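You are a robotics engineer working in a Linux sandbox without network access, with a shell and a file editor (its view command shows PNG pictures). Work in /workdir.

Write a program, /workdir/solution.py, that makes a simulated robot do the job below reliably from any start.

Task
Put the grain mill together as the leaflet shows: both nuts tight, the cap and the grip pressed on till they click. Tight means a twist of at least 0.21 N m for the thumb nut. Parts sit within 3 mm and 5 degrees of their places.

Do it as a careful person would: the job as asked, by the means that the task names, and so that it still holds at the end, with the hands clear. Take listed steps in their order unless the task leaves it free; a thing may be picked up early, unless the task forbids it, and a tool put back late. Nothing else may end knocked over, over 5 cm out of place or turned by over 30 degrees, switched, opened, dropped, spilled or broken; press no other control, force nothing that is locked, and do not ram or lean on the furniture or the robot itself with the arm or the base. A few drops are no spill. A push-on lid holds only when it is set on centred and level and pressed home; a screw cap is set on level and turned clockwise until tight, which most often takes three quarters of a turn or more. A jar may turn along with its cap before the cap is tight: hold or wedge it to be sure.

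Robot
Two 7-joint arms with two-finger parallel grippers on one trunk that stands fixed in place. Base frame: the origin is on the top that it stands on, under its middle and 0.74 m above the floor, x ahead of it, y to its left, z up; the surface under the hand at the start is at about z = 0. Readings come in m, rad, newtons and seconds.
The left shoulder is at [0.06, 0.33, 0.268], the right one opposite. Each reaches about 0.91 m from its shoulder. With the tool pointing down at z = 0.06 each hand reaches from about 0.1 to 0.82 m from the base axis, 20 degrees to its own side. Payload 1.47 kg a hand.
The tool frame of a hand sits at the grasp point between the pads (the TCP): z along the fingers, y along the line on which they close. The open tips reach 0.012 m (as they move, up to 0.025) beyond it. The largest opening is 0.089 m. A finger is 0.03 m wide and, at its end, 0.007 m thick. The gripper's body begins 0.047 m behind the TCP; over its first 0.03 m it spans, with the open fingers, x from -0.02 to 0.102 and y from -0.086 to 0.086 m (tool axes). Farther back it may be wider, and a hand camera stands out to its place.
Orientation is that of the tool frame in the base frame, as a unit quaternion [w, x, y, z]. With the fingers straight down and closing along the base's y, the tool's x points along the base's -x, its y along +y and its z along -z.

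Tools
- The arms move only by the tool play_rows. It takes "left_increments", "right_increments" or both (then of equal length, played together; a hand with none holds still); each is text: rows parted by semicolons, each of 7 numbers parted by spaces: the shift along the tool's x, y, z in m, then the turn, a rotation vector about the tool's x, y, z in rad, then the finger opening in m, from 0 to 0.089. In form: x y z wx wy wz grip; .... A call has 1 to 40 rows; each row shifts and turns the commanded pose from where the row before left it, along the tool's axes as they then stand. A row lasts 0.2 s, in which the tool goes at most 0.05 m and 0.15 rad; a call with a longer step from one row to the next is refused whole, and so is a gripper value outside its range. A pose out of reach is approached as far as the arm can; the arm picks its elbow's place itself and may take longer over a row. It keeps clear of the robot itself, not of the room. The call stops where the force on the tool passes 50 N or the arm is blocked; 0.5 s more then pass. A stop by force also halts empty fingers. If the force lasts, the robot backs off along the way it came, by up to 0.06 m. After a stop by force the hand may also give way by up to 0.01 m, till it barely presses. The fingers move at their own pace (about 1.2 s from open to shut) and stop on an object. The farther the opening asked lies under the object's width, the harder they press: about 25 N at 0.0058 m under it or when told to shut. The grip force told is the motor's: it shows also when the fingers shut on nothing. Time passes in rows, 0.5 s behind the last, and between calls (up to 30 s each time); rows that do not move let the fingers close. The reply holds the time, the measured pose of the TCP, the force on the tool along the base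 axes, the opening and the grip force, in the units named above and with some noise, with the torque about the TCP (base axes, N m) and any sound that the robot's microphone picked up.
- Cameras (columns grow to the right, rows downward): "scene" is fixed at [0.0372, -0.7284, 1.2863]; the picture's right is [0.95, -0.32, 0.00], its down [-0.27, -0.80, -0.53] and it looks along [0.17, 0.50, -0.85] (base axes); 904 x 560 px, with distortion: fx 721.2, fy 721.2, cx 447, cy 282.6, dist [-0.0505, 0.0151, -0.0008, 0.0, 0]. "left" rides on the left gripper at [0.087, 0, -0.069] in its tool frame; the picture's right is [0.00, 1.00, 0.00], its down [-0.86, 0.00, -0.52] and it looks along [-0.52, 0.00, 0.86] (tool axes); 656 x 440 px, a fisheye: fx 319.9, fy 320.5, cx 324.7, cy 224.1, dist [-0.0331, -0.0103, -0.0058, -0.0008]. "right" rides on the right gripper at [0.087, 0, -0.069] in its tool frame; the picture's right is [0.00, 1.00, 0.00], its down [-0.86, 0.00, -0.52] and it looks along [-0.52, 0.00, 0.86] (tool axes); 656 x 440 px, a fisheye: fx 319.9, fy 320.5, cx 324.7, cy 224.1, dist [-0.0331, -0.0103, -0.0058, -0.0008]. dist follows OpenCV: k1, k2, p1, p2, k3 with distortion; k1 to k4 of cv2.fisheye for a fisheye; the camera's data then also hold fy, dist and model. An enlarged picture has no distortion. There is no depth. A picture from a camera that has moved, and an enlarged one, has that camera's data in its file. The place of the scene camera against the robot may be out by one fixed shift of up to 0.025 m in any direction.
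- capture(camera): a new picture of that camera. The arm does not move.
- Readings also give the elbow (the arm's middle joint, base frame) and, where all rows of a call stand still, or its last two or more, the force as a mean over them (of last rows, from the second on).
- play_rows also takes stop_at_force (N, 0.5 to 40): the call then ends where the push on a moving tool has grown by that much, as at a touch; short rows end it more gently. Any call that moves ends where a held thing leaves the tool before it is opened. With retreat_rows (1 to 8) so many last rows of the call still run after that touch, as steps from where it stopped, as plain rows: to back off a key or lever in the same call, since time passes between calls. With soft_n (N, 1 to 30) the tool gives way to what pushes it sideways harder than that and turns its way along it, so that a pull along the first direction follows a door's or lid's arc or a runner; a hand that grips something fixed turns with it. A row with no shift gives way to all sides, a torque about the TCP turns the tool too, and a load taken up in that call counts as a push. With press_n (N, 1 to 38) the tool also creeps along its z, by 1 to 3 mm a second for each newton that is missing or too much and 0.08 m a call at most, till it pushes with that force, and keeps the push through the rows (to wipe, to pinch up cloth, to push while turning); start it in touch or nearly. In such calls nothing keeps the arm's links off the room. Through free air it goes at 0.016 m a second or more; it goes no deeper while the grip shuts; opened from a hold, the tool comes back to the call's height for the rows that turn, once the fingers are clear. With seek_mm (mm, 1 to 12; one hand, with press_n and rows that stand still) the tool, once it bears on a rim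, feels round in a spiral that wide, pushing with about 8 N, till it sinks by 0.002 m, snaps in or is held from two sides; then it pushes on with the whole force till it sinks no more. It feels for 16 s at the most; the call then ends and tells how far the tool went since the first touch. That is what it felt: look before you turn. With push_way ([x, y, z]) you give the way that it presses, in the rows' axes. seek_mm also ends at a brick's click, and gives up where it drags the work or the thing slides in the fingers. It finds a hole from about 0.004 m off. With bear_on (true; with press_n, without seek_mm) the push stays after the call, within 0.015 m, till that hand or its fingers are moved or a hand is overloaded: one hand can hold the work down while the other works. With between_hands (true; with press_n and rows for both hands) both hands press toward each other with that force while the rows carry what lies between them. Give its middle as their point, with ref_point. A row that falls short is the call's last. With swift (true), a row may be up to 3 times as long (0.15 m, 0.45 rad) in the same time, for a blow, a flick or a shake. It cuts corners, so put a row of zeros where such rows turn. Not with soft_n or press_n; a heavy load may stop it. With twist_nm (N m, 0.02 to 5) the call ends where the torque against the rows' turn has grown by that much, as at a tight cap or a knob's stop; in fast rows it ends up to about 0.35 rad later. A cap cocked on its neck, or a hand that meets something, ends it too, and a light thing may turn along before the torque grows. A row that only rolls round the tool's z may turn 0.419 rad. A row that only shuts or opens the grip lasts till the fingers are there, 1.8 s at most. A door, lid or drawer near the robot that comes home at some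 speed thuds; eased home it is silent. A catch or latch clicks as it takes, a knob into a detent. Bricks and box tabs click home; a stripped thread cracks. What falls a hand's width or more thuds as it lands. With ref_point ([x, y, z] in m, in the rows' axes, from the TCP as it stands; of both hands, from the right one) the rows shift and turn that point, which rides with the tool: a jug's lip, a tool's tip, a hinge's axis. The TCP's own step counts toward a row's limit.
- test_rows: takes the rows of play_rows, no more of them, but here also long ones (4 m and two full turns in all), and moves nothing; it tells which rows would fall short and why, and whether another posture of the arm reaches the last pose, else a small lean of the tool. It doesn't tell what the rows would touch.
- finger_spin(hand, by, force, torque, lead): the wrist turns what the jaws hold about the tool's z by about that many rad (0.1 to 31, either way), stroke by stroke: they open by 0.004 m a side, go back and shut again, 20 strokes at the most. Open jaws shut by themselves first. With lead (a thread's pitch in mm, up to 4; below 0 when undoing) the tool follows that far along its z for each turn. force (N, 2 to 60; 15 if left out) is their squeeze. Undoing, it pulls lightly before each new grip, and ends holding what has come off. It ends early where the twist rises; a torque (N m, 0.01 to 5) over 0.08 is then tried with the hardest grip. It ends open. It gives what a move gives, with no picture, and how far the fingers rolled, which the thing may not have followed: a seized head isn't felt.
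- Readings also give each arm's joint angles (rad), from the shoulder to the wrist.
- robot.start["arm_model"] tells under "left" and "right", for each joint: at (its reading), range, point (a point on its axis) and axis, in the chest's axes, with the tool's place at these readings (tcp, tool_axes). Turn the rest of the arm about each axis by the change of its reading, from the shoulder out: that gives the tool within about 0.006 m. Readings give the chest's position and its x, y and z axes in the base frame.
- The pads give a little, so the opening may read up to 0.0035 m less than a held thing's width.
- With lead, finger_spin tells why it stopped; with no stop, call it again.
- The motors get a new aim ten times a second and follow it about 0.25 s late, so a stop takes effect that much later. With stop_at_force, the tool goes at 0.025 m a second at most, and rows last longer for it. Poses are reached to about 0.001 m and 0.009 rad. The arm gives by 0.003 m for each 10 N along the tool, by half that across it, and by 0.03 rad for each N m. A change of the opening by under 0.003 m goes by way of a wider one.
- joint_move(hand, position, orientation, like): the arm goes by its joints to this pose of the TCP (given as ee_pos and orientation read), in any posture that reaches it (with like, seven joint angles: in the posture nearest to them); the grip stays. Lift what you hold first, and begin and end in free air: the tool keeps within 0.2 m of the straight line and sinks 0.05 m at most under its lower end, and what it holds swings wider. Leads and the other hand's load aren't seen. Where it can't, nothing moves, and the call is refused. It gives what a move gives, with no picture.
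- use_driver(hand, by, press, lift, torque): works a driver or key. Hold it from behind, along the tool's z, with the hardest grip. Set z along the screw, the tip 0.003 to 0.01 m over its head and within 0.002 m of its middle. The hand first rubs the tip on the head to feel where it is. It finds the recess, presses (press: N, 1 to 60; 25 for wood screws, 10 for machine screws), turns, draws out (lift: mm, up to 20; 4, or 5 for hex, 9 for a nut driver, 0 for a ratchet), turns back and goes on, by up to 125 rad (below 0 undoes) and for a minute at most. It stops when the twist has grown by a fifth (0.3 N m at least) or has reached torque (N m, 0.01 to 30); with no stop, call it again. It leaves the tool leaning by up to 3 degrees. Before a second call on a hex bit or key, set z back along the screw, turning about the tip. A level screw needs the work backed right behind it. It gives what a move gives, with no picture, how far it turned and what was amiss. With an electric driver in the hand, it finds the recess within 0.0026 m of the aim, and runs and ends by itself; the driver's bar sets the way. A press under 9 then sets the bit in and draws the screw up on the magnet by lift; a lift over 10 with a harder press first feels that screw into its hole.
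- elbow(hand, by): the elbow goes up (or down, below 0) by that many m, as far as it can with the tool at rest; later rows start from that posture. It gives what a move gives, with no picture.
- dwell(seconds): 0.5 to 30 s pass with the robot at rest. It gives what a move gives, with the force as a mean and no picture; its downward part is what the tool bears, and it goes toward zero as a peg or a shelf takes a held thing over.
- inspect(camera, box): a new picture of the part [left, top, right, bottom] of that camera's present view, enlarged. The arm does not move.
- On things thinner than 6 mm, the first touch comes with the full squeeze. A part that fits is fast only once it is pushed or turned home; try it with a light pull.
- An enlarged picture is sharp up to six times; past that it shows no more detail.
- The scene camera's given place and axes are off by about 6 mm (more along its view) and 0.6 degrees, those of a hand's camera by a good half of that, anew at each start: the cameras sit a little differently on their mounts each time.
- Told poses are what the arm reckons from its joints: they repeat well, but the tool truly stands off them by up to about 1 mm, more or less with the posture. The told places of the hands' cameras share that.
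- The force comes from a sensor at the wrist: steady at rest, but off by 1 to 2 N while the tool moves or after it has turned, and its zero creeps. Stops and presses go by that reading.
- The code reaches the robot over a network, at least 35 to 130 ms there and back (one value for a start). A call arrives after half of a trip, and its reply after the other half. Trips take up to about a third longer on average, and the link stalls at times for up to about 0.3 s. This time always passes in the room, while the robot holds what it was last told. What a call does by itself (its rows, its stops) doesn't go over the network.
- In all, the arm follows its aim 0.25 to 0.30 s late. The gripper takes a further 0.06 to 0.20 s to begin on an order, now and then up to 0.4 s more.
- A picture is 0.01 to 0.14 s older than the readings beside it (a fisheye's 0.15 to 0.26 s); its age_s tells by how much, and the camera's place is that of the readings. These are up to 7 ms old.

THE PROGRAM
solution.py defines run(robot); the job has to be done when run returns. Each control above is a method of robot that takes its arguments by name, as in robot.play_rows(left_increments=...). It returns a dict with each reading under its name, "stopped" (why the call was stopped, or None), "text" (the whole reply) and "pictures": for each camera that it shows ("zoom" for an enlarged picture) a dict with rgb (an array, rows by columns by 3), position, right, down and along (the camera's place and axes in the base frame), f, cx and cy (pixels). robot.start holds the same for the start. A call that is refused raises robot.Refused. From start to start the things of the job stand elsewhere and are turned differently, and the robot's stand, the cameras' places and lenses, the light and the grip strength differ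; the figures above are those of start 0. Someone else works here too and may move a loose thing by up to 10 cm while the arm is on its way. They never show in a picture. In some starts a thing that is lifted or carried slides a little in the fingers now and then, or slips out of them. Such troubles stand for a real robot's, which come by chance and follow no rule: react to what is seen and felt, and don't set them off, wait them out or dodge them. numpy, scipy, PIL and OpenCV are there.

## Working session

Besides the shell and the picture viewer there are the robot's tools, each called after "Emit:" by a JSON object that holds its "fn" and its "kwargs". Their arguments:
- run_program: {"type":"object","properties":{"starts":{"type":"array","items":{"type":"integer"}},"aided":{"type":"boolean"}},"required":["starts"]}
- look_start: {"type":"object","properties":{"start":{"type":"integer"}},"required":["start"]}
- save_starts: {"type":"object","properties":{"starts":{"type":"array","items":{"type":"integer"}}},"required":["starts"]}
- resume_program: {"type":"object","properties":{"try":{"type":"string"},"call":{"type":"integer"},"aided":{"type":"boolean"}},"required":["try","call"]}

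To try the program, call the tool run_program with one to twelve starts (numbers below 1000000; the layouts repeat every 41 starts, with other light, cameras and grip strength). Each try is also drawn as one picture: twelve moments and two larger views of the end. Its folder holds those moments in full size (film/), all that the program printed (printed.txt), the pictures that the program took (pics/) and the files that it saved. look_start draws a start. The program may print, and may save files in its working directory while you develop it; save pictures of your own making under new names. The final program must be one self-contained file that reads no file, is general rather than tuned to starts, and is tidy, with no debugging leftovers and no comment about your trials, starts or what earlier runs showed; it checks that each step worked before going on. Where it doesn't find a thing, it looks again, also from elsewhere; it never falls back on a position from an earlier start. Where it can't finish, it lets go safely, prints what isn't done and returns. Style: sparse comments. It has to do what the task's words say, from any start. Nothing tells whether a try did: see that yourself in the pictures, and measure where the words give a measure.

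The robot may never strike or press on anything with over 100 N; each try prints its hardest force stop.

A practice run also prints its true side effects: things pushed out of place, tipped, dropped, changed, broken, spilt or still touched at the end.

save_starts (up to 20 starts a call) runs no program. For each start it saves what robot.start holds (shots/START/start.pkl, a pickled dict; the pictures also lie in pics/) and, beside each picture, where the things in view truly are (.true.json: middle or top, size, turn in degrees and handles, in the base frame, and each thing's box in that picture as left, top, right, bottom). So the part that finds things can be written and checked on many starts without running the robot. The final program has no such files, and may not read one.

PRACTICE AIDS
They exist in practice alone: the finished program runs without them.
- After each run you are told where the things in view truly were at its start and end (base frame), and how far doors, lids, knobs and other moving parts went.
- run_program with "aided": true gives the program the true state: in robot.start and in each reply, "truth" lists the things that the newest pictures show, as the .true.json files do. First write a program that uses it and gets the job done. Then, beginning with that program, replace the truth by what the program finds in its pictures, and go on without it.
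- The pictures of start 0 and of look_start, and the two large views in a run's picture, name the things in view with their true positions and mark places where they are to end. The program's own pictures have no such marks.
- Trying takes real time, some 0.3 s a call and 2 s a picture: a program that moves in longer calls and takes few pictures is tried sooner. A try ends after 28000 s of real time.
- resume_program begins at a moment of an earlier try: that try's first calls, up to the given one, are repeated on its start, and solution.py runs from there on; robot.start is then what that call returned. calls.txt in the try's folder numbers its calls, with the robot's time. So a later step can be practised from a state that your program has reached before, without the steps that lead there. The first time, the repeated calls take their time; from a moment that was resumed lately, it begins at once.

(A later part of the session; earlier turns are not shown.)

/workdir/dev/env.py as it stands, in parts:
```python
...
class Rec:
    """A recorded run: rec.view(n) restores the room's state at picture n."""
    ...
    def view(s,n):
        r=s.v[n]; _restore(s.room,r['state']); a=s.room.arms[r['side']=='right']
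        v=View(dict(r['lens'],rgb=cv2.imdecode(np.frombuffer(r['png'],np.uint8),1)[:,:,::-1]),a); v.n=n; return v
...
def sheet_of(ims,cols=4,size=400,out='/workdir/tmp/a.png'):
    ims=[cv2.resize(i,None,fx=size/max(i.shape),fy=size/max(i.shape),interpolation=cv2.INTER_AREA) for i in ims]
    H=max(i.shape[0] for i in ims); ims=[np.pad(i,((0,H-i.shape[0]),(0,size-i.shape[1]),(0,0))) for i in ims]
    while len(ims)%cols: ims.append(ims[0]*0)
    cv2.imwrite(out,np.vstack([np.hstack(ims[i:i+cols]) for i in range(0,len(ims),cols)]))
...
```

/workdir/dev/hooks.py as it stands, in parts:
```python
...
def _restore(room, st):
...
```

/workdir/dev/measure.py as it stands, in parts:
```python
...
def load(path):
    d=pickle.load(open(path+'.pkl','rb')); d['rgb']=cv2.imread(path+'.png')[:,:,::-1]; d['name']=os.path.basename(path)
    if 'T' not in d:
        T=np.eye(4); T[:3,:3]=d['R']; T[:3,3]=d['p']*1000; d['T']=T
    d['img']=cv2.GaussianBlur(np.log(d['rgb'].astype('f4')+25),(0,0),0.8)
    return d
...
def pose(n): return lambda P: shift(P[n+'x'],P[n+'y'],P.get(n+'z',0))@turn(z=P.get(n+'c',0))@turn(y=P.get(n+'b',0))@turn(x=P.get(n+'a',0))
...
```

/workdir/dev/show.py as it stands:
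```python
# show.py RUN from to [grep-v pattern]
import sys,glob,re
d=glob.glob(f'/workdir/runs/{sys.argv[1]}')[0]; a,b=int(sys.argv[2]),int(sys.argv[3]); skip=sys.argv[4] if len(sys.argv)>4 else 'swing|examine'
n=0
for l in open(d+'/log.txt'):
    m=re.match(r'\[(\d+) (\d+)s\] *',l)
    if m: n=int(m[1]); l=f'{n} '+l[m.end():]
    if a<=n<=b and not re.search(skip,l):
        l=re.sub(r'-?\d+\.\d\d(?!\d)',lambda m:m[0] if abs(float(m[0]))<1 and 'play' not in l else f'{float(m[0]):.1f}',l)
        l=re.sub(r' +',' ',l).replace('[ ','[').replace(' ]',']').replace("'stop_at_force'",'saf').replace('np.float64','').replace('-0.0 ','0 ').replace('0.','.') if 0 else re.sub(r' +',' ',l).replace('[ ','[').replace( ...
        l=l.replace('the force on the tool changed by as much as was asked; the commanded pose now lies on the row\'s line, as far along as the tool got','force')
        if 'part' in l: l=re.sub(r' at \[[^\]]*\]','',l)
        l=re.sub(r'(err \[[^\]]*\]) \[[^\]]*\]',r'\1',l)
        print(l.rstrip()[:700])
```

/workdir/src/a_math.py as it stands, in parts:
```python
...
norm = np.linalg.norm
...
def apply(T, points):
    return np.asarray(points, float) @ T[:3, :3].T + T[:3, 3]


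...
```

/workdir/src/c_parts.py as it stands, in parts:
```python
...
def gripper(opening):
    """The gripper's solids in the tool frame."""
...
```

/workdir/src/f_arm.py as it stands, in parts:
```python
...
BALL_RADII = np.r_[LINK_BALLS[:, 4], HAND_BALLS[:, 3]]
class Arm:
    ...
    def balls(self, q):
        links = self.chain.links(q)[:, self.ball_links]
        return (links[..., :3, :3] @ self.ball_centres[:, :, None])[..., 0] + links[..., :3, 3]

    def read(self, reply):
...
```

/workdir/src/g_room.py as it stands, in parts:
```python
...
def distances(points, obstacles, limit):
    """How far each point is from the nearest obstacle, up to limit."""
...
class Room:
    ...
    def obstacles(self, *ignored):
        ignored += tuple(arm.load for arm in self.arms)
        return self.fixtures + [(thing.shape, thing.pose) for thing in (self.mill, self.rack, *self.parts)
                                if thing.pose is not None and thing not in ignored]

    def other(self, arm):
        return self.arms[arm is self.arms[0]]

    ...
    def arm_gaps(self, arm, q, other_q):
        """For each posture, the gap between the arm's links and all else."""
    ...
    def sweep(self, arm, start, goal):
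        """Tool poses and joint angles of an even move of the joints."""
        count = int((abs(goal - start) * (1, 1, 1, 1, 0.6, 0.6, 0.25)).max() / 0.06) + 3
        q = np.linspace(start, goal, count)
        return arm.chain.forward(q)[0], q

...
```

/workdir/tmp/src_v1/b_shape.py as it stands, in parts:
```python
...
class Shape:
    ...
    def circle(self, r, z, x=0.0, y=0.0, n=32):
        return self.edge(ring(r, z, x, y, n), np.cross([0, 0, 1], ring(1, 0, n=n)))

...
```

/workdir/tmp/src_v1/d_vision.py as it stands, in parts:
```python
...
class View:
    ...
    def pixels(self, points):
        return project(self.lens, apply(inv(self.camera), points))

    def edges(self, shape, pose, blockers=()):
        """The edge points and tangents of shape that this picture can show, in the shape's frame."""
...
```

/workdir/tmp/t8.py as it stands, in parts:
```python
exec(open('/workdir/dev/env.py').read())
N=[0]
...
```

View /workdir/tmp/a.png

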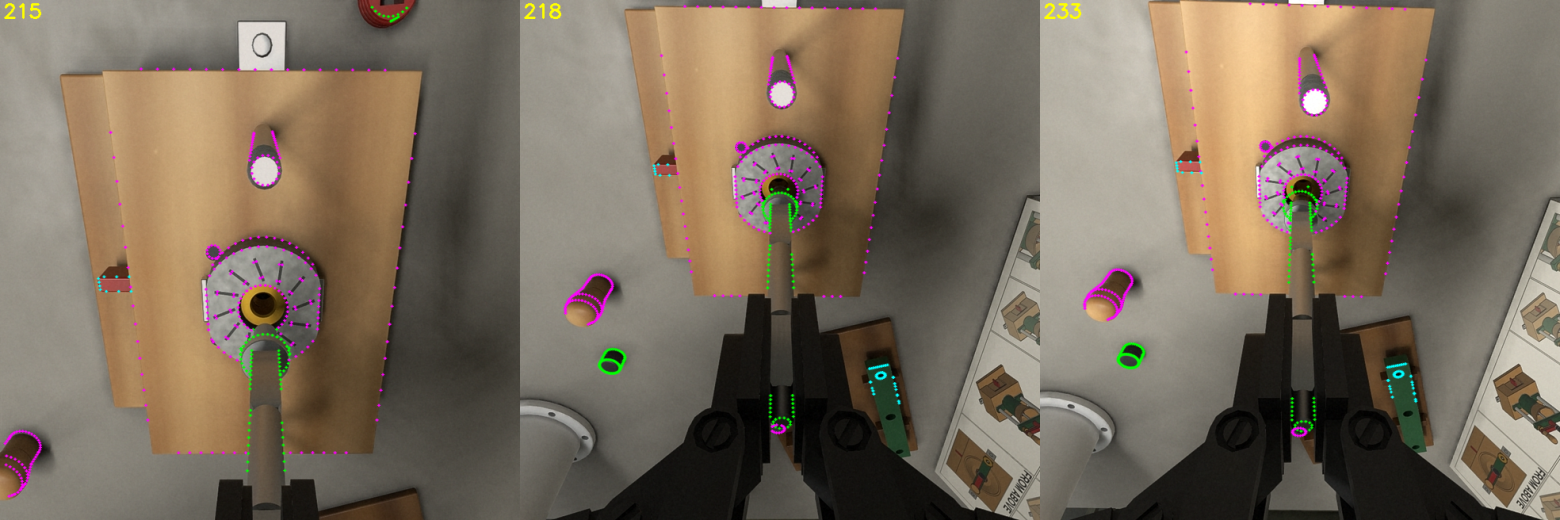

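```bash
cd /workdir; cat > dev/crop.py <<'E'
# crop.py RUN size half n:u:v ... (u, v as shares of the picture); suffix p = plain
exec(open('/workdir/dev/env.py').read())
r=Rec(sys.argv[1]); size,half=int(sys.argv[2]),float(sys.argv[3]); ims=[]
for a in sys.argv[4:]:
    n,u,w=a.split(':'); v=r.view(min(r.v,key=lambda m:abs(m+0.1-int(n.rstrip('p'))))); room=r.room
    items=[] if n.endswith('p') else [*v.load,*[(t.shape,t.pose,room.obstacles(t)) for t in (room.mill,*room.parts) if t.pose is not None and t is not v.arm.load]]
    H,W=v.lens['rgb'].shape[:2]; h=half*W; k=size/(2*h); x0,y0=float(u)*W-h,float(w)*H-h
    im=cv2.warpAffine(v.lens['rgb'][:,:,::-1].copy(),np.array([[k,0,-k*x0],[0,k,-k*y0]]),(size,size),flags=cv2.INTER_CUBIC)
    for (shape,pose,*b),c in zip(items,itertools.cycle([(0,255,0),(255,0,255),(255,255,0)])):
        for p in (v.pixels(apply(pose,v.edges(shape,pose,*b)[0]))-(x0,y0))*k: cv2.circle(im,tuple((p*16).astype(int).tolist()),20,c,-1,cv2.LINE_AA,4)
    ims.append(im)
sheet_of(ims,min(len(ims),4),size)
E
python dev/crop.py 013_start4 400 0.1 215p:0.51:0.66 216:0.5:0.4 218p:0.5:0.39 218:0.5:0.39; for s in 2 5 7 9; do awk '/===== spindle$/{f=1} /===== runner/{f=0} f' runs/013_start$s/log.txt | grep -E 'PLAN|track|sight_load|seek|stop_at_force.: 5.*at' | cut -c1-200; done
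```

```text
[212 371s] PLAN spindle ('right', 0, np.float64(0.0), np.float64(0.0), -84, -90)
[216 380s] track spindle (413.77 -304.48 9.99 h-85.7 l0.0)
[219 382s] track spindle (413.44 -304.18 10.09 h-85.3 l0.1)
[225 392s] sight_load 0.94 [-0.31 -0.02 -0.17] [-0.01 -0.03  0.34] w 7.2
[228 395s] sight_load 0.93 [-0.43 -0.01 -0.1 ] [0.09 0.09 0.79] w 7.2
[229 401s]   play right 22 {'stop_at_force': 5} False at [ 358.3 -115.2  196.5] err [ 0.27 -0.43  2.7 ] [ 0.11  0.09 -0.24] F [ 0.2 -0.3  0.1] w 6.8 part [ 0.14  0.04 49.08] [-0.09  0.11 -0.24]
[177 297s] PLAN spindle ('right', 0, np.float64(0.0), np.float64(0.0), -80, -90)
[180 303s] track spindle (411.56 -294.20 10.35 h-79.8 l0.1)
[183 306s] track spindle (411.38 -293.52 10.34 h-78.5 l0.8)
[189 317s] sight_load 0.96 [-0.27 -0.03  0.51] [-0.02 -0.71  0.46] w 6.8
[192 319s] sight_load 0.94 [-0.49 -0.03  0.69] [ 0.05 -0.7   0.59] w 6.8
[193 325s]   play right 21 {'stop_at_force': 5} False at [357.7 -65.2 197.5] err [0.13 0.23 2.8 ] [-0.25  0.17  0.16] F [ 0.2 -0.1  0.3] w 6.8 part [ 0.42 -0.29 49.83] [-0.17 -0.25  0.16]
[169 268s] PLAN spindle ('right', 0, np.float64(0.0), np.float64(0.1), -84, -90)
[171 272s] track spindle (391.82 -129.72 10.94 h-84.9 l0.5)
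[174 274s] track spindle (391.76 -128.76 10.90 h-85.5 l0.7)
[180 284s] sight_load 0.84 [-0.35 -0.05  2.51] [0.   0.69 0.3 ] w 6.8
[183 286s] sight_load 0.87 [-0.51 -0.1   2.62] [0.01 0.74 0.62] w 6.8
[184 292s]   play right 23 {'stop_at_force': 5} True at [308.5  86.3 198.8] err [0.2  0.71 2.6 ] [ 0.02 -0.02 -0.11] F [-0.3 -0.5  2.4] w 6.8 part [-0.76  0.25 49.22] [ 0.02  0.02 -0.11]
[222 373s] PLAN spindle ('right', 0, np.float64(0.7), np.float64(0.0), -88, -90)
[224 377s] track spindle (366.42 -217.37 10.09 h-87.5 l0.1)
[227 380s] track spindle (366.66 -217.31 10.08 h-86.1 l0.1)
[233 389s] sight_load 0.88 [-0.14 -0.26  0.46] [-0.17 -0.2  -0.62] w 7.2
[236 392s] sight_load 0.92 [-0.38 -0.24  0.64] [-0.1  -0.15 -0.96] w 7.2
[237 398s]   play right 23 {'stop_at_force': 5} False at [308.3 -14.1 197.2] err [0.28 0.66 3.1 ] [-0.22 -0.1   0.08] F [ 0.1 -0.3  0.3] w 7.2 part [-0.1   0.54 49.87] [ 0.1  -0.22  0.08]
```

View /workdir/tmp/a.png

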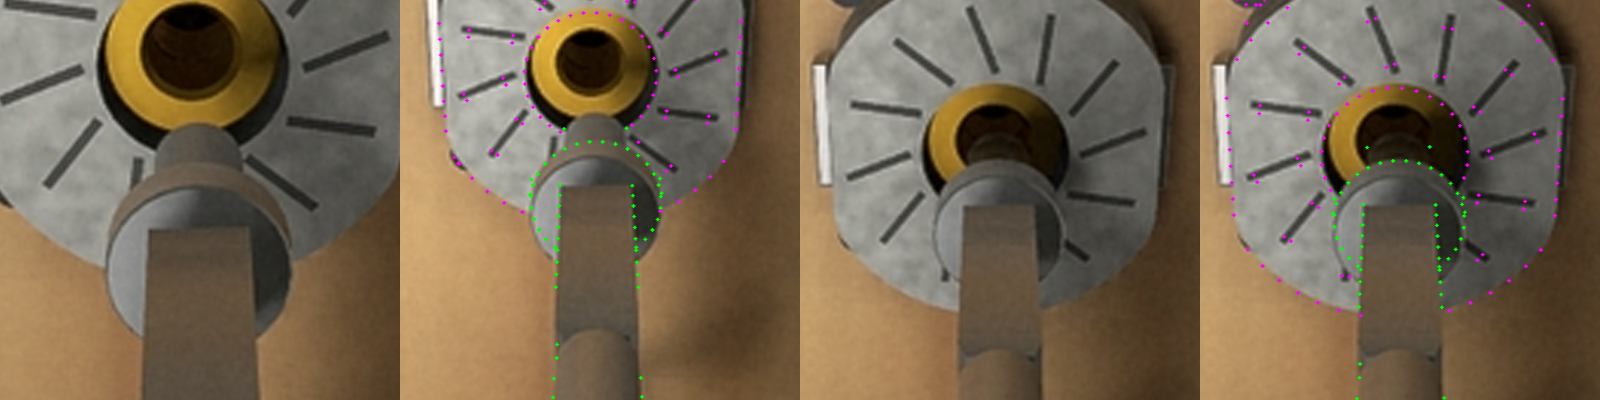

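```bash
cd /workdir; cat > dev/stats.py <<'E'
import sys,glob,re,numpy as np
for d in sorted(glob.glob(f'/workdir/runs/{sys.argv[1]}')):
    part=''; o=[]; last=None
    for l in open(d+'/log.txt'):
        if '=====' in l: part=l.split('=====')[1].split(); part=part[0] if part[-1] in('stone','bar') else part[-1]
        m=re.match(r'\[(\d+) .*sight_load (\S+) \[(.*?)\] \[(.*?)\]',l)
        if m:
            s=float(m[2]); v=np.array(m[3].split(),float); w=np.array(m[4].split(),float)
            if (s<0.55 or abs(v).max()>2.2 or abs(w).max()>2.5) and (last is None or abs(np.r_[v,w]-last).max()>1): o.append(f'{m[1]} {part} {s} {v.round(1).tolist()} {w.round(1).tolist()}'.replace(', ',' ')); last=np.r_[v,w]
        m=re.match(r"\[(\d+) .*play \w+ \d+ \{'press_n': (8|4)[,}]",l)
        if m: o.append(f'{m[1]}:{part}-{"seek" if m[2]=="8" else "wig"}')
        m=re.match(r"\[(\d+) .*heard: (.*)",l)
        if m and 'snap' not in m[2]: o.append(f'{m[1]}:{part}-{m[2][:12]}')
        m=re.match(r"\[(\d+) .*sight_(fitted|mill) (\D*)(\S+) \[",l)
        if m and float(m[4])<0.5 and m[3]!='spindle ': o.append(f'{m[1]}:{m[2]} {m[3]}{m[4]}')
    print(d.split('/')[-1],'|'.join(o))
E
python dev/stats.py '013*'; python dev/show.py 013_start9 88 119 'examine|swing|judge|play \w+ 1 \{\}' | cut -c1-260;  python dev/show.py 013_start9 242 249 'examine|swing|play \w+ 1 \{\}' | cut -c1-260; python dev/show.py 013_start6 124 135 'examine|swing|play \w+ 1 \{\}' | cut -c1-260
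```

```text
013_start1 106:mill 0.00
013_start2 111 drawer 0.9 [0.2 -0.2 4.3] [0.3 -2.6 -0.1]|177:bed-thud|312 hopper 0.45 [0.1 -0.2 -0.2] [-0.3 1.1 -0.1]|315 hopper 0.5 [-0.1 0.5 1.9] [-0.3 0.5 -0.5]|319:hopper-seek|401 nut 0.71 [2.0 -0.0 3.7] [-0.0 1.1 0.0]|469 crank 0.79 [0.1 -0.2 1.4] [-0.3 -3.0 0.8]|493:cap-seek|523 grip 0.73 [0.6 -0.1 -1.0] [-0.0 -2.9 0.1]|524:grip-seek
013_start3 
013_start4 120:drawer-thud|141:mill 0.00|193 bed 0.59 [0.2 -0.1 2.6] [0.0 -0.1 -1.8]|196 bed 0.97 [0.2 -0.1 2.6] [0.1 0.1 -5.4]|219:spindle-seek|222:spindle-wig|225:spindle-seek|228:spindle-wig|231:spindle-seek|234:spindle-wig|252 spindle 0.78 [-2.4 -0.1 0.6] [0.2 0.2 2.1]
013_start5 116:mill 0.00|151:bush-seek|444 crank 0.6 [-0.2 -0.0 3.1] [0.0 -0.2 -0.2]
013_start6 
013_start7 107:mill 0.00|142:bush-seek|180 spindle 0.84 [-0.4 -0.0 2.5] [0.0 0.7 0.3]|429:crank-seek|498 grip 0.73 [0.2 -0.1 -0.7] [0.1 -2.8 0.0]|499:grip-seek
013_start9 194:bush-seek
89 sight_mill 0.87 [-0.53 0.01 -0.08] [-0. -0. -0.02]
90 sight_load 0.81 [-0.43 0.02 1.4] [-0.02 -0.09 0.01] w 80.8
91 play left 5 {} True err [0.6 -0.2 0.1] F [0.2 -0.2 -0.9] w 80.8 part [0.1 -128.2 83.1] [-0.1 -0.0 0.2]
92 sight_load 0.80 [-0.34 0.06 1.3] [-0.01 -0.11 -0.01] w 80.8
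93 play left 14 {saf: 6} True err [0.7 -0.6 1.2] F [0.1 0.2 -0.9] w 80.8 part [0.6 -128.1 29.1] [-0.1 -0. 0.2]
94 play left 5 {saf: 6} True err [-0.1 0.2 0.6] F [0.2 0. -1.2] w 80.8 part [-0.3 -125.9 10.1] [-0.1 -0. 0.3]
95 . play_rows {saf: 6} stopped in row 3 (left hand): force
95 play left 14 {saf: 6} False err [-49.8 -0.1 0.9] F [-0.4 0.2 -0.5] w 80.8 part [0.1 -122.5 10.4] [0.0 -0.1 0.1]
95 TROUBLE meal drawer Trouble('it does not go into the slot') ['assemble', 'fit_part', 'fit_part', 'slide_in']
97 play left 2 {} True err [-0.2 0.2 -0.1] F [-0.2 -0.2 -0.5] w 80.8 part [-0.1 -128.9 27.9] [0.0 -0.1 0.]
98 play left 5 {} True err [-1.0 0.3 0.1] F [-0.3 -0.1 -0.5] w 80.8 part [-0.2 -129.6 83.1] [0.0 -0.1 0.]
99 play left 13 {} True err [-0.8 0.3 1.0] F [-0.1 -0.2 -0.4] w 80.8 part [-0.1 -126.8 238.3] [0.0 -0.1 0.]
99 PLAN meal drawer ('left', 0, (0.0), (2.7), 170, -180)
101 sight_load 0.81 [-0.59 0.02 1.4] [-0.08 0. 0.04] w 80.8
102 play left 7 {} True err [0.7 -0.1 0.1] F [-0.3 -0.4 -0.5] w 80.8 part [-216.0 207.8 45.7] [0.3 -0.3 -10.0]
103 . play_rows {saf: 4} stopped in row 16 (left hand): force
103 play left 16 {saf: 4} False err [0.4 -0.1 2.3] F [-0.1 -0.4 0.3] w 80.8 part [-216.1 207.6 -0.1] [-0. 0.0 -10.0]
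105 play left 5 {} True at [500.5 203.3 73.1] err [-0.3 -0.2 0.1] F [-0.4 -0.1 -0.3] w 88.8
107 play left 9 {} True at [499.2 203.7 288.9] err [-1.3 0.0 0.2] F [-0.1 -0.2 -0.1] w 88.8
111 ===== meal drawer
111 PLAN meal drawer ('left', 0, (0.0), (2.7), 170, -180)
112 track meal drawer (515.9 200.7 -0.48 h-100.1 l0.1)
114 play left 7 {} True at [499.7 203.8 71.4] err [-1.4 0.5 -0.5] F [0.2 -0.1 0.1] w 88.8
115 track meal drawer (515.2 200.9 -0.63 h-100.1 l0.1)
116 play left 13 {saf: 6} True at [499.5 203.3 26.7] err [-0.8 -0.2 -0.] F [-0.1 -0.2 -0.1] w 88.8
118 . play_rows {} stopped in row 13 (left hand): the held thing left the tool; the commanded pose is now the measured one
118 TROUBLE meal drawer Lost('it slipped out of the fingers') ['assemble', 'fit_part', 'fit_part', 'pick', 'pick', 'move', 'follow', '<genexpr>', 'play', 'arrive']
242 sight_fitted spindle 0.82 [-0.28 0.48 48.9] [0.1 0.16 0.87]
242 ===== runner stone
242 PLAN runner stone ('right', 8, (9.1), (4.1), 135, -10)
244 judge runner stone 0.82 [-1.5 0.87 0.31] [0.02 -0. 0.09]
244 track runner stone (123.8 163.6 0.24 h55.4 l0.0)
246 play right 7 {} True at [148.6 139. 64.5] err [0.2 -0.3 0.1] F [0.2 -0.2 0.] w 69.6
247 judge runner stone 0.84 [0.14 -1.3 0.09] [-0.05 0.05 0.01]
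247 track runner stone (124.9 163.0 0.32 h55.4 l0.1)
248 . play_rows {saf: 6} stopped in row 5 (right hand): force
248 play right 13 {saf: 6} False at [143. 144.7 54.4] err [11.8 -12.1 26.7] F [-0.7 -0.4 2.2] w 69.6
248 TROUBLE runner stone Lost('the fingers met something on their way to it') ['assemble', 'fit_part', 'fit_part', 'pick', 'pick']
124 play left 14 {saf: 6} True err [0.6 -0.2 0.7] F [0. 0.3 -1.3] w 80.8 part [0.1 -72.1 10.2] [-0.0 0.1 0.1]
126 play left 5 {} True at [169.8 -64.7 84.6] err [-0.1 0.6 1.1] F [0.1 -0.4 -0.1] w 88.8
127 play left 3 {} True at [114.1 -64.8 112.5] err [0.1 0.5 0.5] F [0.1 0.4 0.] w 88.8
128 play left 7 {} True at [117.1 -64.5 266.2] err [-0.3 0.6 0.9] F [0.4 0. -0.4] w 88.8
132 play right 6 {} True at [86.6 -65.5 92.4] err [0.2 -0.1 0.5] F [-0.1 0.1 0.5] w 0.0
133 play right 7 {saf: 6} True at [86.8 -65.7 57.] err [0.4 -0.3 0.1] F [-0.1 -0.1 0.] w 0.0
134 . play_rows {saf: 8} stopped in row 17 (right hand): force
134 play right 25 {saf: 8} False at [158. -65.8 55.2] err [-11.8 -0.8 0.5] F [-1.4 -0.2 0.1] w 0.0
135 play right 6 {} True at [151.7 -65.6 100.5] err [-0.3 -0.6 0.8] F [0. -0.1 0.] w 0.0
135 TROUBLE meal drawer Lost('it did not go in to its stop') ['assemble', 'fit_part', 'fit_part', 'push_home']
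```

```bash
cd /workdir; cat > tmp/t11.py <<'E'
exec(open('/workdir/dev/env.py').read())
r=Rec(sys.argv[1]); room=r.room
for n in sys.argv[2:]:
  _restore(room,pickle.load(open(f'{r.d}/state_{n}.pkl','rb')))
  names=['pole','colL','colR','front','left','leaf']+[t.name for t in (room.mill,room.rack,*room.parts) if t.pose is not None]
  for a in room.arms:
    if a.pose[2,3]>300: continue
    c=gripper(round(a.width)).cloud
    print(n,a.side,a.pose[:3,3],a.pose[:3,2],a.pose[:3,0],'arm',room.arm_gaps(a,a.q,room.other(a).q))
    for nm,ob in zip(names,room.obstacles()):
        d=distances(apply(a.pose,c),[ob],40)
        if d.min()<40: print('  ',nm,d.min().round(1),c[d.argmin()],apply(a.pose,c[d.argmin()]))
E
python tmp/t11.py 013_start9 248 266 284; ls runs/013_start9/film
```

```text
248 right [143.  144.7  54.4] [-0.39  0.4  -0.83] [ 0.59 -0.58 -0.56] arm [23.14]
   mill 0.1 [104.48 -13.   -79.03] [244.84  61.6   61.85]
   meal drawer 20.6 [108.5   10.4  -85.72] [233.32  40.02  64.96]
   runner stone 16.2 [13.12 35.   15.41] [120.06 118.39  34.  ]
266 left [147.3 140.4  60.8] [-0.41  0.4  -0.82] [ 0.59 -0.58 -0.57] arm [25.91]
   mill 1.3 [ 97.79 -13.   -67.89] [241.36  66.29  60.69]
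   meal drawer 20.6 [103.14  13.   -76.8 ] [229.93  41.09  64.96]
   runner stone 19.9 [ 15.5  -35.    18.33] [173.42 163.79  36.88]
284 right [144.4 143.4  56.6] [-0.4   0.4  -0.82] [ 0.58 -0.58 -0.57] arm [23.66]
   mill -0.4 [101.8  -13.   -74.58] [243.1   63.79  60.51]
   meal drawer 20.6 [103.14  13.   -76.8 ] [226.47  43.67  61.63]
   runner stone 17.0 [ 15.5  -35.    18.33] [170.74 166.51  32.66]
00_0s.png
01_29s.png
02_57s.png
03_88s.png
04_112s.png
05_147s.png
06_188s.png
07_234s.png
08_296s.png
09_388s.png
10_480s.png
11_589s.png
```

```bash
cd /workdir; cat > tmp/t12.py <<'E'
exec(open('/workdir/dev/env.py').read())
import re
r=Rec(sys.argv[1]); room=r.room; Q={a.side:a.q for a in room.arms}; A={a.side:a for a in room.arms}
ev=[]
for l in open(r.d+'/log.txt'):
    m=re.match(r'\[(\d+) (\d+)s\] +swing (\w+) (\w+) \[.*?\] q \[(.*?)\]',l)
    if m: ev.append((int(m[1]),m[3],np.array(m[5].split(),float),'swing'))
for n,v in r.v.items():
    for a,d in zip(room.arms,v['state']['arms']): ev.append((n,a.side,d['q'],'view'))
out=[]
for n,side,q,k in sorted(ev,key=lambda e:e[0]):
    a=A[side]; o=room.other(a)
    if abs(q-Q[side]).max()>0.02:
        tools,qs=room.sweep(a,Q[side],q); b=a.balls(qs); ob=o.balls(Q[o.side])[0]
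        g={}
        for nm,f in zip(('pole','colL','colR'),room.fixtures):
            d=distances(b[:,2:].reshape(-1,3),[f],200).reshape(len(b),-1)-BALL_RADII[2:]; g[nm]=(d.min(),d.min(0).argmin()+2)
        d=norm(b[:,:,None]-ob,axis=3)-BALL_RADII-BALL_RADII[:,None]; g['other']=(d.min(),0)
        d=norm(b[:,12:,None]-b[:,None,:5],axis=3)-BALL_RADII[:5]-BALL_RADII[12:,None]; g['own']=(d.min(),d.min((0,2)).argmin()+12)
        d=norm(b[:,19:,None]-b[:,None,9:14],axis=3)-BALL_RADII[9:14]-BALL_RADII[19:,None]; g['wrist']=(d.min(),0)
        nm=min(g,key=g.get); out.append((round(g[nm][0]),nm,int(g[nm][1]),n,side,k,q))
    Q[side]=q
for o in sorted(out,key=lambda o:o[0])[:int(sys.argv[2])]: print(*o)
E
python tmp/t12.py 013_start2 8; for s in 1 3 4 5 6 7 9; do python tmp/t12.py 013_start$s 2; done; grep -v -E "stop_at_force|press_n|finger_spin" runs/013_start2/log.txt | grep -E '^\S+ \S+ +\. ' | cut -c1-200; awk '/swing/ && $NF>0.2' runs/013_start2/log.txt
```

```text
10 pole 19 89 left view [ 1.29  0.18  0.05  2.32 -0.02  0.64  2.4 ]
10 pole 19 93 left swing [ 0.09 -0.1   0.26  1.98  0.03  1.26  1.4 ]
20 pole 19 201 left swing [ 0.95  0.2   0.03  1.64 -0.01  1.31  1.51]
25 pole 19 197 left view [-0.3  -0.56  1.63  2.48  0.83  0.81  1.4 ]
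25 other 0 459 left view [ 1.07  0.88  0.3   1.23 -0.51  0.96 -2.13]
26 pole 19 174 left view [-0.31 -0.56  1.63  2.48  0.81  0.82  1.4 ]
26 pole 19 185 left swing [ 0.06 -0.76 -0.    1.99  0.    1.91  0.06]
36 other 0 463 left swing [ 0.98  0.2   0.01  1.55 -0.    1.4  -0.59]
2 pole 19 84 left view [ 1.29 -0.08  0.11  2.58  0.01  0.64  1.66]
2 pole 19 88 left swing [ 0.48 -0.25  0.03  2.08  0.01  1.31 -0.44]
16 pole 16 14 left swing [ 1.93 -0.73  0.04  2.63 -0.49  1.49 -1.08]
17 pole 16 16 left swing [ 0.57 -0.81  0.3   2.04 -0.35  1.89 -0.91]
-4 pole 20 80 left view [ 1.28 -0.05  0.07  2.61  0.01  0.58 -1.  ]
-4 pole 20 84 left swing [ 0.45 -0.23  0.03  2.1   0.01  1.27 -1.57]
6 pole 20 456 left view [ 1.25  0.1   0.09  2.37 -0.14  0.95 -0.3 ]
6 pole 20 460 left swing [ 1.07  0.06 -0.15  1.73  0.01  1.36 -0.66]
-8 pole 20 95 right view [ 1.25 -0.05  0.11  2.54  0.05  0.9   1.96]
-8 pole 20 99 right swing [-0.06 -0.3   0.04  2.13  0.04  1.56  1.88]
-2 pole 20 84 right view [1.23 0.06 0.12 2.54 0.72 0.41 1.59]
-1 pole 20 88 right swing [ 0.34 -0.28  0.04  2.2   0.36  1.2   1.59]
22 other 0 257 right swing [ 1.31 -0.44  0.02  2.37  0.09  0.97 -0.28]
22 other 0 329 right swing [ 1.28 -0.45  0.04  2.37  0.1   0.97 -0.3 ]
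[177 319s]   . play_rows {} heard: thud
[178 320s]   . joint_move {'hand': 'left'} stopped (left hand): the held thing left the tool; the commanded pose is now the measured one
[448 1145s]   . play_rows {} hardest press of base, trunk or arm so far: 553 N
[449 1147s]   . play_rows {} hardest press of base, trunk or arm so far: 553 N
[451 1149s]   . play_rows {} hardest press of base, trunk or arm so far: 553 N
[453 1152s]   . joint_move {'hand': 'right'} hardest press of base, trunk or arm so far: 553 N
[454 1155s]   . joint_move {'hand': 'left'} hardest press of base, trunk or arm so far: 553 N
[455 1158s]   . joint_move {'hand': 'left'} hardest press of base, trunk or arm so far: 553 N
[458 1162s]   . play_rows {} hardest press of base, trunk or arm so far: 553 N
[461 1169s]   . play_rows {} hardest press of base, trunk or arm so far: 553 N
[462 1172s]   . play_rows {} hardest press of base, trunk or arm so far: 553 N
[463 1176s]   . joint_move {'hand': 'left'} hardest press of base, trunk or arm so far: 553 N
[467 1179s]   . play_rows {} hardest press of base, trunk or arm so far: 553 N
[471 1188s]   . play_rows {} hardest press of base, trunk or arm so far: 553 N
[472 1191s]   . play_rows {} hardest press of base, trunk or arm so far: 553 N
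[474 1192s]   . play_rows {} hardest press of base, trunk or arm so far: 553 N
[476 1197s]   . joint_move {'hand': 'left'} hardest press of base, trunk or arm so far: 553 N
[479 1199s]   . play_rows {} hardest press of base, trunk or arm so far: 553 N
[482 1205s]   . play_rows {} hardest press of base, trunk or arm so far: 553 N
[483 1208s]   . play_rows {} hardest press of base, trunk or arm so far: 553 N
[484 1211s]   . joint_move {'hand': 'left'} hardest press of base, trunk or arm so far: 553 N
[488 1213s]   . play_rows {} hardest press of base, trunk or arm so far: 553 N
[495 1224s]   . play_rows {} hardest press of base, trunk or arm so far: 553 N
[496 1226s]   . play_rows {} hardest press of base, trunk or arm so far: 553 N
[497 1228s]   . play_rows {} hardest press of base, trunk or arm so far: 553 N
[500 1235s]   . play_rows {} hardest press of base, trunk or arm so far: 553 N
[501 1237s]   . play_rows {} hardest press of base, trunk or arm so far: 553 N
[503 1238s]   . play_rows {} hardest press of base, trunk or arm so far: 553 N
[505 1243s]   . joint_move {'hand': 'left'} hardest press of base, trunk or arm so far: 553 N
[506 1244s]   . joint_move {'hand': 'left'} hardest press of base, trunk or arm so far: 553 N
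[507 1250s]   . joint_move {'hand': 'right'} hardest press of base, trunk or arm so far: 553 N
[510 1252s]   . play_rows {} hardest press of base, trunk or arm so far: 553 N
[513 1257s]   . play_rows {} hardest press of base, trunk or arm so far: 553 N
[514 1260s]   . play_rows {} hardest press of base, trunk or arm so far: 553 N
[515 1265s]   . joint_move {'hand': 'right'} hardest press of base, trunk or arm so far: 553 N
[519 1267s]   . play_rows {} hardest press of base, trunk or arm so far: 553 N
[526 1278s]   . play_rows {} hardest press of base, trunk or arm so far: 553 N
[527 1280s]   . play_rows {} hardest press of base, trunk or arm so far: 553 N
[528 1281s]   . play_rows {} hardest press of base, trunk or arm so far: 553 N
[530 1285s]   . play_rows {} hardest press of base, trunk or arm so far: 553 N
[531 1288s]   . play_rows {} hardest press of base, trunk or arm so far: 553 N
[533 1289s]   . play_rows {} hardest press of base, trunk or arm so far: 553 N
[535 1292s]   . joint_move {'hand': 'right'} hardest press of base, trunk or arm so far: 553 N
[14 26s]   swing left True [ 238. -117.  257.] q [ 1.18 -0.05  0.24  2.11 -0.62  1.08 -1.42] dq 0.24
```

```bash
cd /workdir; python dev/show.py 013_start2 429 452 'examine|judge|track' | cut -c1-420; cat > tmp/t13.py <<'E'
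exec(open('/workdir/dev/env.py').read())
r=Rec(sys.argv[1])
for n,v in r.v.items():
    if int(sys.argv[2])<=n<=int(sys.argv[3]): print(n,[d['q'] for d in v['state']['arms']])
E
python tmp/t13.py 013_start2 440 452
```

```text
429 sight_fitted thumb nut 0.71 [-72.0 -0.37 171.8] [-1.9 -0.36 -102.8]
429 ===== thumb nut
429 PLAN thumb nut ('right', 0, (3.5), (1.2), 150, -90)
430 swing right True [483. -162. 286.] q [0.36 -0.08 0.02 2.0 0. 1.3 0.9] dq 0.02
433 play right 7 {} True at [482.6 -162.6 71.8] err [0.3 0.1 0.2] F [-0.6 0.5 -0.4] w 39.6
435 play right 13 {saf: 6} True at [482.9 -162.1 27.5] err [0.1 0.4 0.6] F [0.3 -0.1 0.1] w 39.6
436 play right 1 {} True at [482.9 -162.1 27.5] err [0.1 0.4 0.6] F [0.4 -0.1 0.3] w 28.1
437 play right 13 {} True err [-0.1 -0.1 0.2] F [0.4 -0.1 0.] w 28.1 part [47.1 124.9 260.1] [0.1 -0.2 -119.7]
438 swing right True [358. -187. 288.] q [0.45 -0.51 -0.01 2.4 -0. 1.3 -1.1] dq 0.01
440 sight_load 0.84 [0.4 0. 0.4] [0.01 -0.1 0.] w 28.1
441 play right 2 {} True err [0.3 0.3 -0.0] F [0.8 -0.2 -0.3] w 28.1 part [71.7 0.4 216.0] [0.1 0.0 -0.2]
442 sight_mill 0.73 [0.17 -0.18 -0.54] [-0.01 0.02 0.12]
443 sight_load 0.84 [0.47 -0.01 0.34] [0.03 -0.07 -0.] w 28.1
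444 . play_rows {saf: 5} stopped in row 19 (right hand): force
444 play right 26 {saf: 5} False err [0.1 0.6 12.2] F [-0.5 0.6 0.1] w 28.1 part [71.3 0.1 180.7] [-0.0 0.1 -0.3]
445 . finger_spin {'hand': 'right', 'by': 31, 'force': 20, 'torque': 0.3, 'lead': 1.2} fingers rolled: 20.246 | strokes: 7 [0.3579, -0.1873, 0.2034] 0.042 [-0.11, 0.0, -0.02] [0.0, 0.9, 0.1] None
446 . finger_spin {'hand': 'right', 'by': 31, 'force': 20, 'torque': 0.3, 'lead': 1.2} fingers rolled: 15.708 | strokes: 6 [0.3576, -0.1871, 0.1991] 0.042 [-0.11, 0.02, -0.02] [0.2, 0.8, -0.7] None
447 . finger_spin {'hand': 'right', 'by': 31, 'force': 20, 'torque': 0.3, 'lead': 1.2} the right upper arm leant on something, up to 566 N | hardest press of base, trunk or arm so far: 553 N | fingers rolled: 5.376 | strokes: 6 | stopped: the twist at the wrist rose to the torque asked for [0.3581, -0.1873, 0.1971] 0.0423 [0.01, -0.09, 0.0] [-0.5, -0.2, -0.1] the twist at the wrist rose to the torque asked for
448 . play_rows {} hardest press of base, trunk or arm so far: 553 N
448 play right 1 {} True at [358.1 -187.3 197.1] err [0. 0. 0.] F [-0.7 -0.5 -0.1] w 40.4
449 . play_rows {} hardest press of base, trunk or arm so far: 553 N
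449 play right 5 {} True at [357.7 -187.2 242.3] err [0.2 0.0 0.2] F [-0.3 0. -0.2] w 40.4
451 . play_rows {} hardest press of base, trunk or arm so far: 553 N
451 play right 2 {} True at [357.3 -187.5 282.4] err [-0.2 -0.3 0.3] F [-0.5 -0.2 -0.3] w 88.4
452 sight_fitted thumb nut 0.73 [71.4 0.88 174.0] [-0.5 -0.35 -71.9]
452 ===== crank
452 PLAN crank ('left', 1, (19.8), (1.4), -30, 90)
440 [array([ 0.05, -0.76,  0.  ,  1.99,  0.  ,  1.91,  0.06]), array([ 0.45, -0.51, -0.01,  2.35, -0.  ,  1.3 , -1.12])]
442 [array([ 0.05, -0.76,  0.  ,  1.99,  0.  ,  1.91,  0.06]), array([ 0.45, -0.49, -0.01,  2.46, -0.  ,  1.17, -1.12])]
443 [array([ 0.05, -0.76,  0.  ,  1.99,  0.  ,  1.91,  0.06]), array([ 0.45, -0.49, -0.01,  2.46, -0.  ,  1.17, -1.12])]
450 [array([ 0.05, -0.76,  0.  ,  1.99,  0.  ,  1.91,  0.06]), array([-0.07, -0.56,  0.44,  2.46,  0.24,  1.19, -0.09])]
452 [array([ 0.05, -0.76,  0.  ,  1.99,  0.  ,  1.91,  0.06]), array([-0.07, -0.58,  0.41,  2.37,  0.23,  1.31, -0.09])]
```

```bash
cd /workdir; sed -n '444,449p' runs/013_start2/calls.txt | cut -c1-150; cat > solution.py <<'E'
def run(robot):
    print(robot.start['right_joint angles'], robot.start['clock'])
    r = robot.finger_spin(hand='right', by=31, force=20, torque=0.3, lead=1.25)
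    print(r['right_joint angles'], r['clock'], r['text'][-330:])
E
```

```text
444 963.7 s play_rows
445 1028.7 s finger_spin
446 1091.0 s finger_spin
447 1143.5 s finger_spin
448 1145.0 s play_rows
449 1146.6 s play_rows
```

Emit:
{"fn": "resume_program", "kwargs": {"try": "013_start2", "call": 446}}

```text
start 2: the program ran to its end; ended at 1144 s after 1 calls; force stops 0; side effects: pressed on the robot itself with the arm or base; picture: runs/014_start2/film.png
truly, at the start (base frame, m): meal drawer middle [0.49, -0.015, 0.019], turned -179.0 degrees; bearing bush middle [0.606, -0.036, 0.012], turned 147.0 degrees; bed stone middle [0.269, 0.286, 0.009], turned -119.0 degrees; spindle middle [0.414, -0.304, 0.09], turned -84.0 degrees; runner stone middle [0.292, 0.074, 0.01], turned -4.0 degrees; feed worm middle [0.36, 0.062, 0.011], turned 48.0 degrees; stone case middle [0.379, 0.257, 0.027], turned 80.0 degrees; grain hopper middle [0.525, 0.321, 0.023], turned -1.0 degrees; bridge bar middle [0.482, -0.382, 0.026], turned -84.0 degrees; pillar middle [0.423, -0.388, 0.053], turned -84.0 degrees; pillar middle [0.431, -0.463, 0.053], turned -84.0 degrees; crank middle [0.287, -0.31, 0.017], turned 149.0 degrees; thumb nut middle [0.483, -0.162, 0.008], turned -121.0 degrees; thumb nut middle [0.281, -0.38, 0.008], turned -148.0 degrees; spindle cap middle [0.159, -0.105, 0.008], turned -44.0 degrees; crank grip middle [0.261, -0.569, 0.025], turned -108.0 degrees
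truly, at the end (base frame, m): meal drawer middle [0.342, -0.116, 0.027], turned -90.0 degrees; bearing bush middle [0.358, -0.115, 0.062], turned 150.0 degrees; bed stone middle [0.358, -0.115, 0.071], turned -90.0 degrees; spindle middle [0.357, -0.115, 0.13], turned -91.0 degrees; runner stone middle [0.357, -0.115, 0.091], turned 179.0 degrees; feed worm middle [0.357, -0.115, 0.112], turned 179.0 degrees; stone case middle [0.357, -0.115, 0.089], turned -90.0 degrees; grain hopper middle [0.356, -0.116, 0.131], turned -89.0 degrees; bridge bar middle [0.358, -0.114, 0.166], turned -90.0 degrees; pillar middle [0.359, -0.043, 0.115], turned 15.0 degrees; pillar middle [0.358, -0.187, 0.115], turned 90.0 degrees; crank middle [0.287, -0.31, 0.017], turned 149.0 degrees; thumb nut middle [0.358, -0.187, 0.179], turned -24.0 degrees; thumb nut middle [0.358, -0.043, 0.179], turned -85.0 degrees; spindle cap middle [0.481, 0.168, 0.008], turned -44.0 degrees; crank grip middle [0.261, -0.569, 0.025], turned -108.0 degrees
[-0.372, -0.625, 0.745, 2.543, 0.443, 1.119, 3.06] 1091.0
[-0.072, -0.513, 0.482, 2.564, 0.26, 1.045, -0.091] 1143.5 ght_elbow: [-0.042, -0.298, 0.5459]
the right upper arm leant on something, up to 566 N
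chest position: [0.0, 0.0, 0.2678]
chest axes: [[1.0, 0.0, 0.0], [0.0, 1.0, 0.0], [0.0, 0.0, 1.0]]
hardest press of base, trunk or arm so far: 553 N
fingers rolled: 5.376
strokes: 6
stopped: the twist at the wrist rose to the torque asked for
```

```bash
cd /workdir; ls runs/014_start2/film | tr '\n' ' '; python - <<'E'
import cv2,glob,numpy as np
f=sorted(glob.glob('runs/014_start2/film/*.png')); ims=[cv2.imread(x) for x in f]; print(ims[0].shape)
ims=[cv2.resize(i,(390,int(390*i.shape[0]/i.shape[1])),interpolation=cv2.INTER_AREA) for i in ims]
cv2.imwrite('tmp/a.png',np.vstack([np.hstack(ims[i:i+4]) for i in (0,4,8)]))
E
```

```text
00_0s.png 01_44s.png 02_81s.png 03_107s.png 04_164s.png 05_235s.png 06_332s.png 07_458s.png 08_645s.png 09_759s.png 10_945s.png 11_1144s.png (400, 640, 3)
```

View /workdir/tmp/a.png

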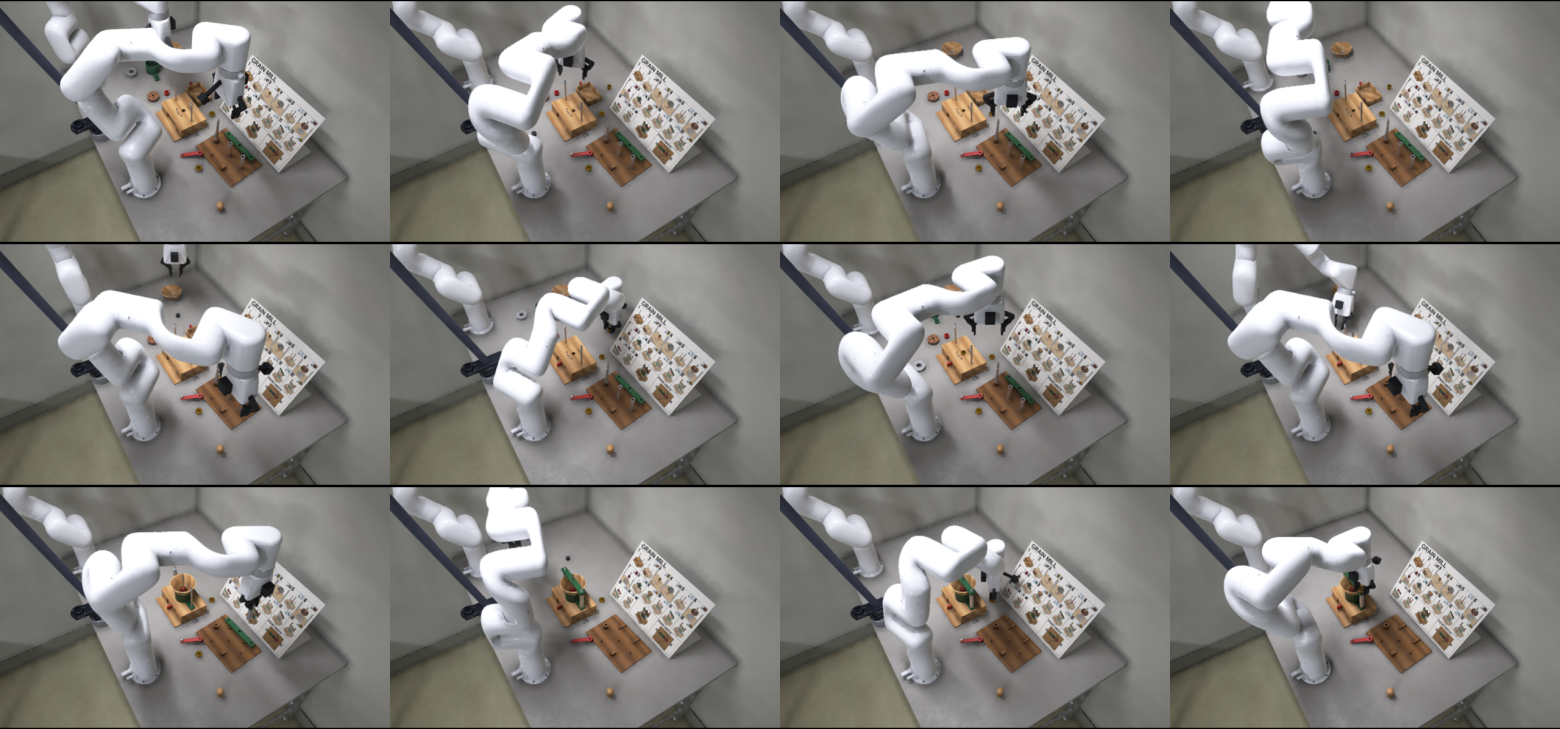

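```bash
cd /workdir; cat > solution.py <<'E'
import numpy as np
def run(robot):
    def go(rows, **k):
        r = robot.play_rows(right_increments=';'.join(' '.join(map(str, x)) for x in rows), **k)
        return r
    def show(r): print(np.round(r['right_joint angles'],2)[[0,2,6]], r['clock'], r['right_ee_pos'], r['right_grip_width'], r['right_gripper_force'], r['right_contact_force'], r['right_ft_torque'][2], (r['stopped'] or '')[:30])
    r = robot.start; show(r)
    for i in range(14):
        back = r['right_joint angles'][6] + 1.9
        n = int(abs(back) / 0.41) + 1
        r = go([[0]*6+[0.036]] + [[0,0,0,0,0,-back/n,0.036]]*n + [[0]*6+[0.02]])
        if i<2: show(r)
        r = go([[0,0,0.00125*0.41/6.283,0,0,0.41,0.02]]*10, twist_nm=0.12)
        if i<3 or i>7 or r['stopped']: show(r)
        if r['stopped']: break
    for t in (0.2, 0.3, 0.4, 0.6):
        r = go([[0]*6+[0.036]] + [[0,0,0,0,0,-0.3,0.036]] + [[0]*6+[0.0]]); show(r)
        r = go([[0,0,0,0,0,0.02,0.0]]*30, twist_nm=t); show(r)
    print(r['text'][-300:])
E
```

```text
(no output)
```

Emit:
{"fn": "resume_program", "kwargs": {"try": "013_start2", "call": 444}}

```text
start 2: the program ran to its end; ended at 1085 s after 28 calls; force stops 0; side effects: mill nut0 is still touched; picture: runs/015_start2/film.png
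truly, at the start (base frame, m): meal drawer middle [0.49, -0.015, 0.019], turned -179.0 degrees; bearing bush middle [0.606, -0.036, 0.012], turned 147.0 degrees; bed stone middle [0.269, 0.286, 0.009], turned -119.0 degrees; spindle middle [0.414, -0.304, 0.09], turned -84.0 degrees; runner stone middle [0.292, 0.074, 0.01], turned -4.0 degrees; feed worm middle [0.36, 0.062, 0.011], turned 48.0 degrees; stone case middle [0.379, 0.257, 0.027], turned 80.0 degrees; grain hopper middle [0.525, 0.321, 0.023], turned -1.0 degrees; bridge bar middle [0.482, -0.382, 0.026], turned -84.0 degrees; pillar middle [0.423, -0.388, 0.053], turned -84.0 degrees; pillar middle [0.431, -0.463, 0.053], turned -84.0 degrees; crank middle [0.287, -0.31, 0.017], turned 149.0 degrees; thumb nut middle [0.483, -0.162, 0.008], turned -121.0 degrees; thumb nut middle [0.281, -0.38, 0.008], turned -148.0 degrees; spindle cap middle [0.159, -0.105, 0.008], turned -44.0 degrees; crank grip middle [0.261, -0.569, 0.025], turned -108.0 degrees
truly, at the end (base frame, m): meal drawer middle [0.342, -0.116, 0.027], turned -90.0 degrees; bearing bush middle [0.358, -0.115, 0.062], turned 150.0 degrees; bed stone middle [0.358, -0.115, 0.071], turned -90.0 degrees; spindle middle [0.357, -0.115, 0.13], turned -91.0 degrees; runner stone middle [0.357, -0.115, 0.091], turned 179.0 degrees; feed worm middle [0.357, -0.115, 0.112], turned 179.0 degrees; stone case middle [0.357, -0.115, 0.089], turned -90.0 degrees; grain hopper middle [0.356, -0.116, 0.131], turned -89.0 degrees; bridge bar middle [0.358, -0.114, 0.166], turned -90.0 degrees; pillar middle [0.359, -0.043, 0.115], turned 15.0 degrees; pillar middle [0.358, -0.187, 0.115], turned 91.0 degrees; crank middle [0.287, -0.31, 0.017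], turned 149.0 degrees; thumb nut middle [0.358, -0.187, 0.179], turned -27.0 degrees; thumb nut middle [0.358, -0.043, 0.179], turned -85.0 degrees; spindle cap middle [0.481, 0.168, 0.008], turned -44.0 degrees; crank grip middle [0.261, -0.569, 0.025], turned -108.0 degrees
[ 0.45 -0.   -1.12] 963.7 [0.3578, -0.1874, 0.2072] 0.0281 22.1 [-0.5, 0.6, 0.1] 0.01 stopped in row 19 (right hand)
[ 0.59 -0.14 -1.85] 966.7 [0.3581, -0.1877, 0.207] 0.0272 21.2 [2.3, 3.3, -0.2] -0.02 
[-0.18  0.56  1.92] 970.2 [0.3578, -0.187, 0.206] 0.0272 21.5 [-1.8, 3.6, 0.3] 0.04 
[ 0.56 -0.1  -1.59] 975.2 [0.358, -0.1879, 0.2062] 0.0276 20.9 [-0.3, 0.1, 0.1] 0.02 
[-0.22  0.6   2.18] 977.9 [0.3573, -0.1883, 0.205] 0.0272 20.1 [-0.9, 0.7, 0.5] 0.02 
[-0.23  0.61  2.19] 985.4 [0.3579, -0.1869, 0.204] 0.0272 20.6 [-1.6, 2.8, 0.9] 0.02 
[-0.19  0.58  2.2 ] 1035.1 [0.3583, -0.1868, 0.1979] 0.0276 20.8 [-1.4, 3.3, -0.2] 0.0 
[ 0.36  0.08 -0.47] 1041.7 [0.3573, -0.1879, 0.1975] 0.0272 20.6 [-0.2, 0.2, -0.1] -0.04 stopped in row 5 (right hand):
[ 0.41  0.03 -0.75] 1044.0 [0.3575, -0.188, 0.1976] 0.0276 21.5 [0.5, 0.4, 0.1] 0.06 
[ 0.3   0.13 -0.19] 1052.7 [0.3571, -0.1879, 0.1973] 0.0276 22.4 [-0.9, 0.0, -0.1] 0.04 
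[ 0.36  0.08 -0.47] 1055.0 [0.3573, -0.1879, 0.1974] 0.0276 21.4 [0.9, -0.9, -0.1] 0.05 
[0.25 0.18 0.08] 1064.5 [0.3573, -0.1876, 0.1971] 0.0272 22.3 [-0.2, 0.2, -0.4] 0.29 
[ 0.3   0.13 -0.19] 1067.1 [0.3572, -0.1878, 0.1979] 0.0281 22.3 [-1.4, 1.7, -0.4] 0.08 
[0.19 0.24 0.37] 1075.4 [0.3569, -0.1874, 0.1975] 0.0276 21.4 [-1.2, 1.6, 0.3] 0.04 
[0.25 0.19 0.09] 1077.9 [0.3563, -0.1878, 0.1975] 0.0272 21.5 [-2.2, 1.3, 1.0] 0.06 
[0.14 0.29 0.64] 1085.4 [0.3573, -0.1874, 0.1974] 0.0276 21.4 [-0.7, 4.6, 0.4] 0.21 
76
right_gripper_force: 21.4
right_joint angles: [0.138, -0.464, 0.286, 2.557, 0.148, 1.04, 0.641]
right_elbow: [-0.027, -0.327, 0.5529]
right joints allow a turn about the tool's z of: [2.967, -4.887]
chest position: [0.0, 0.0, 0.2678]
chest axes: [[1.0, 0.0, 0.0], [0.0, 1.0, 0.0], [0.0, 0.0, 1.0]]
```

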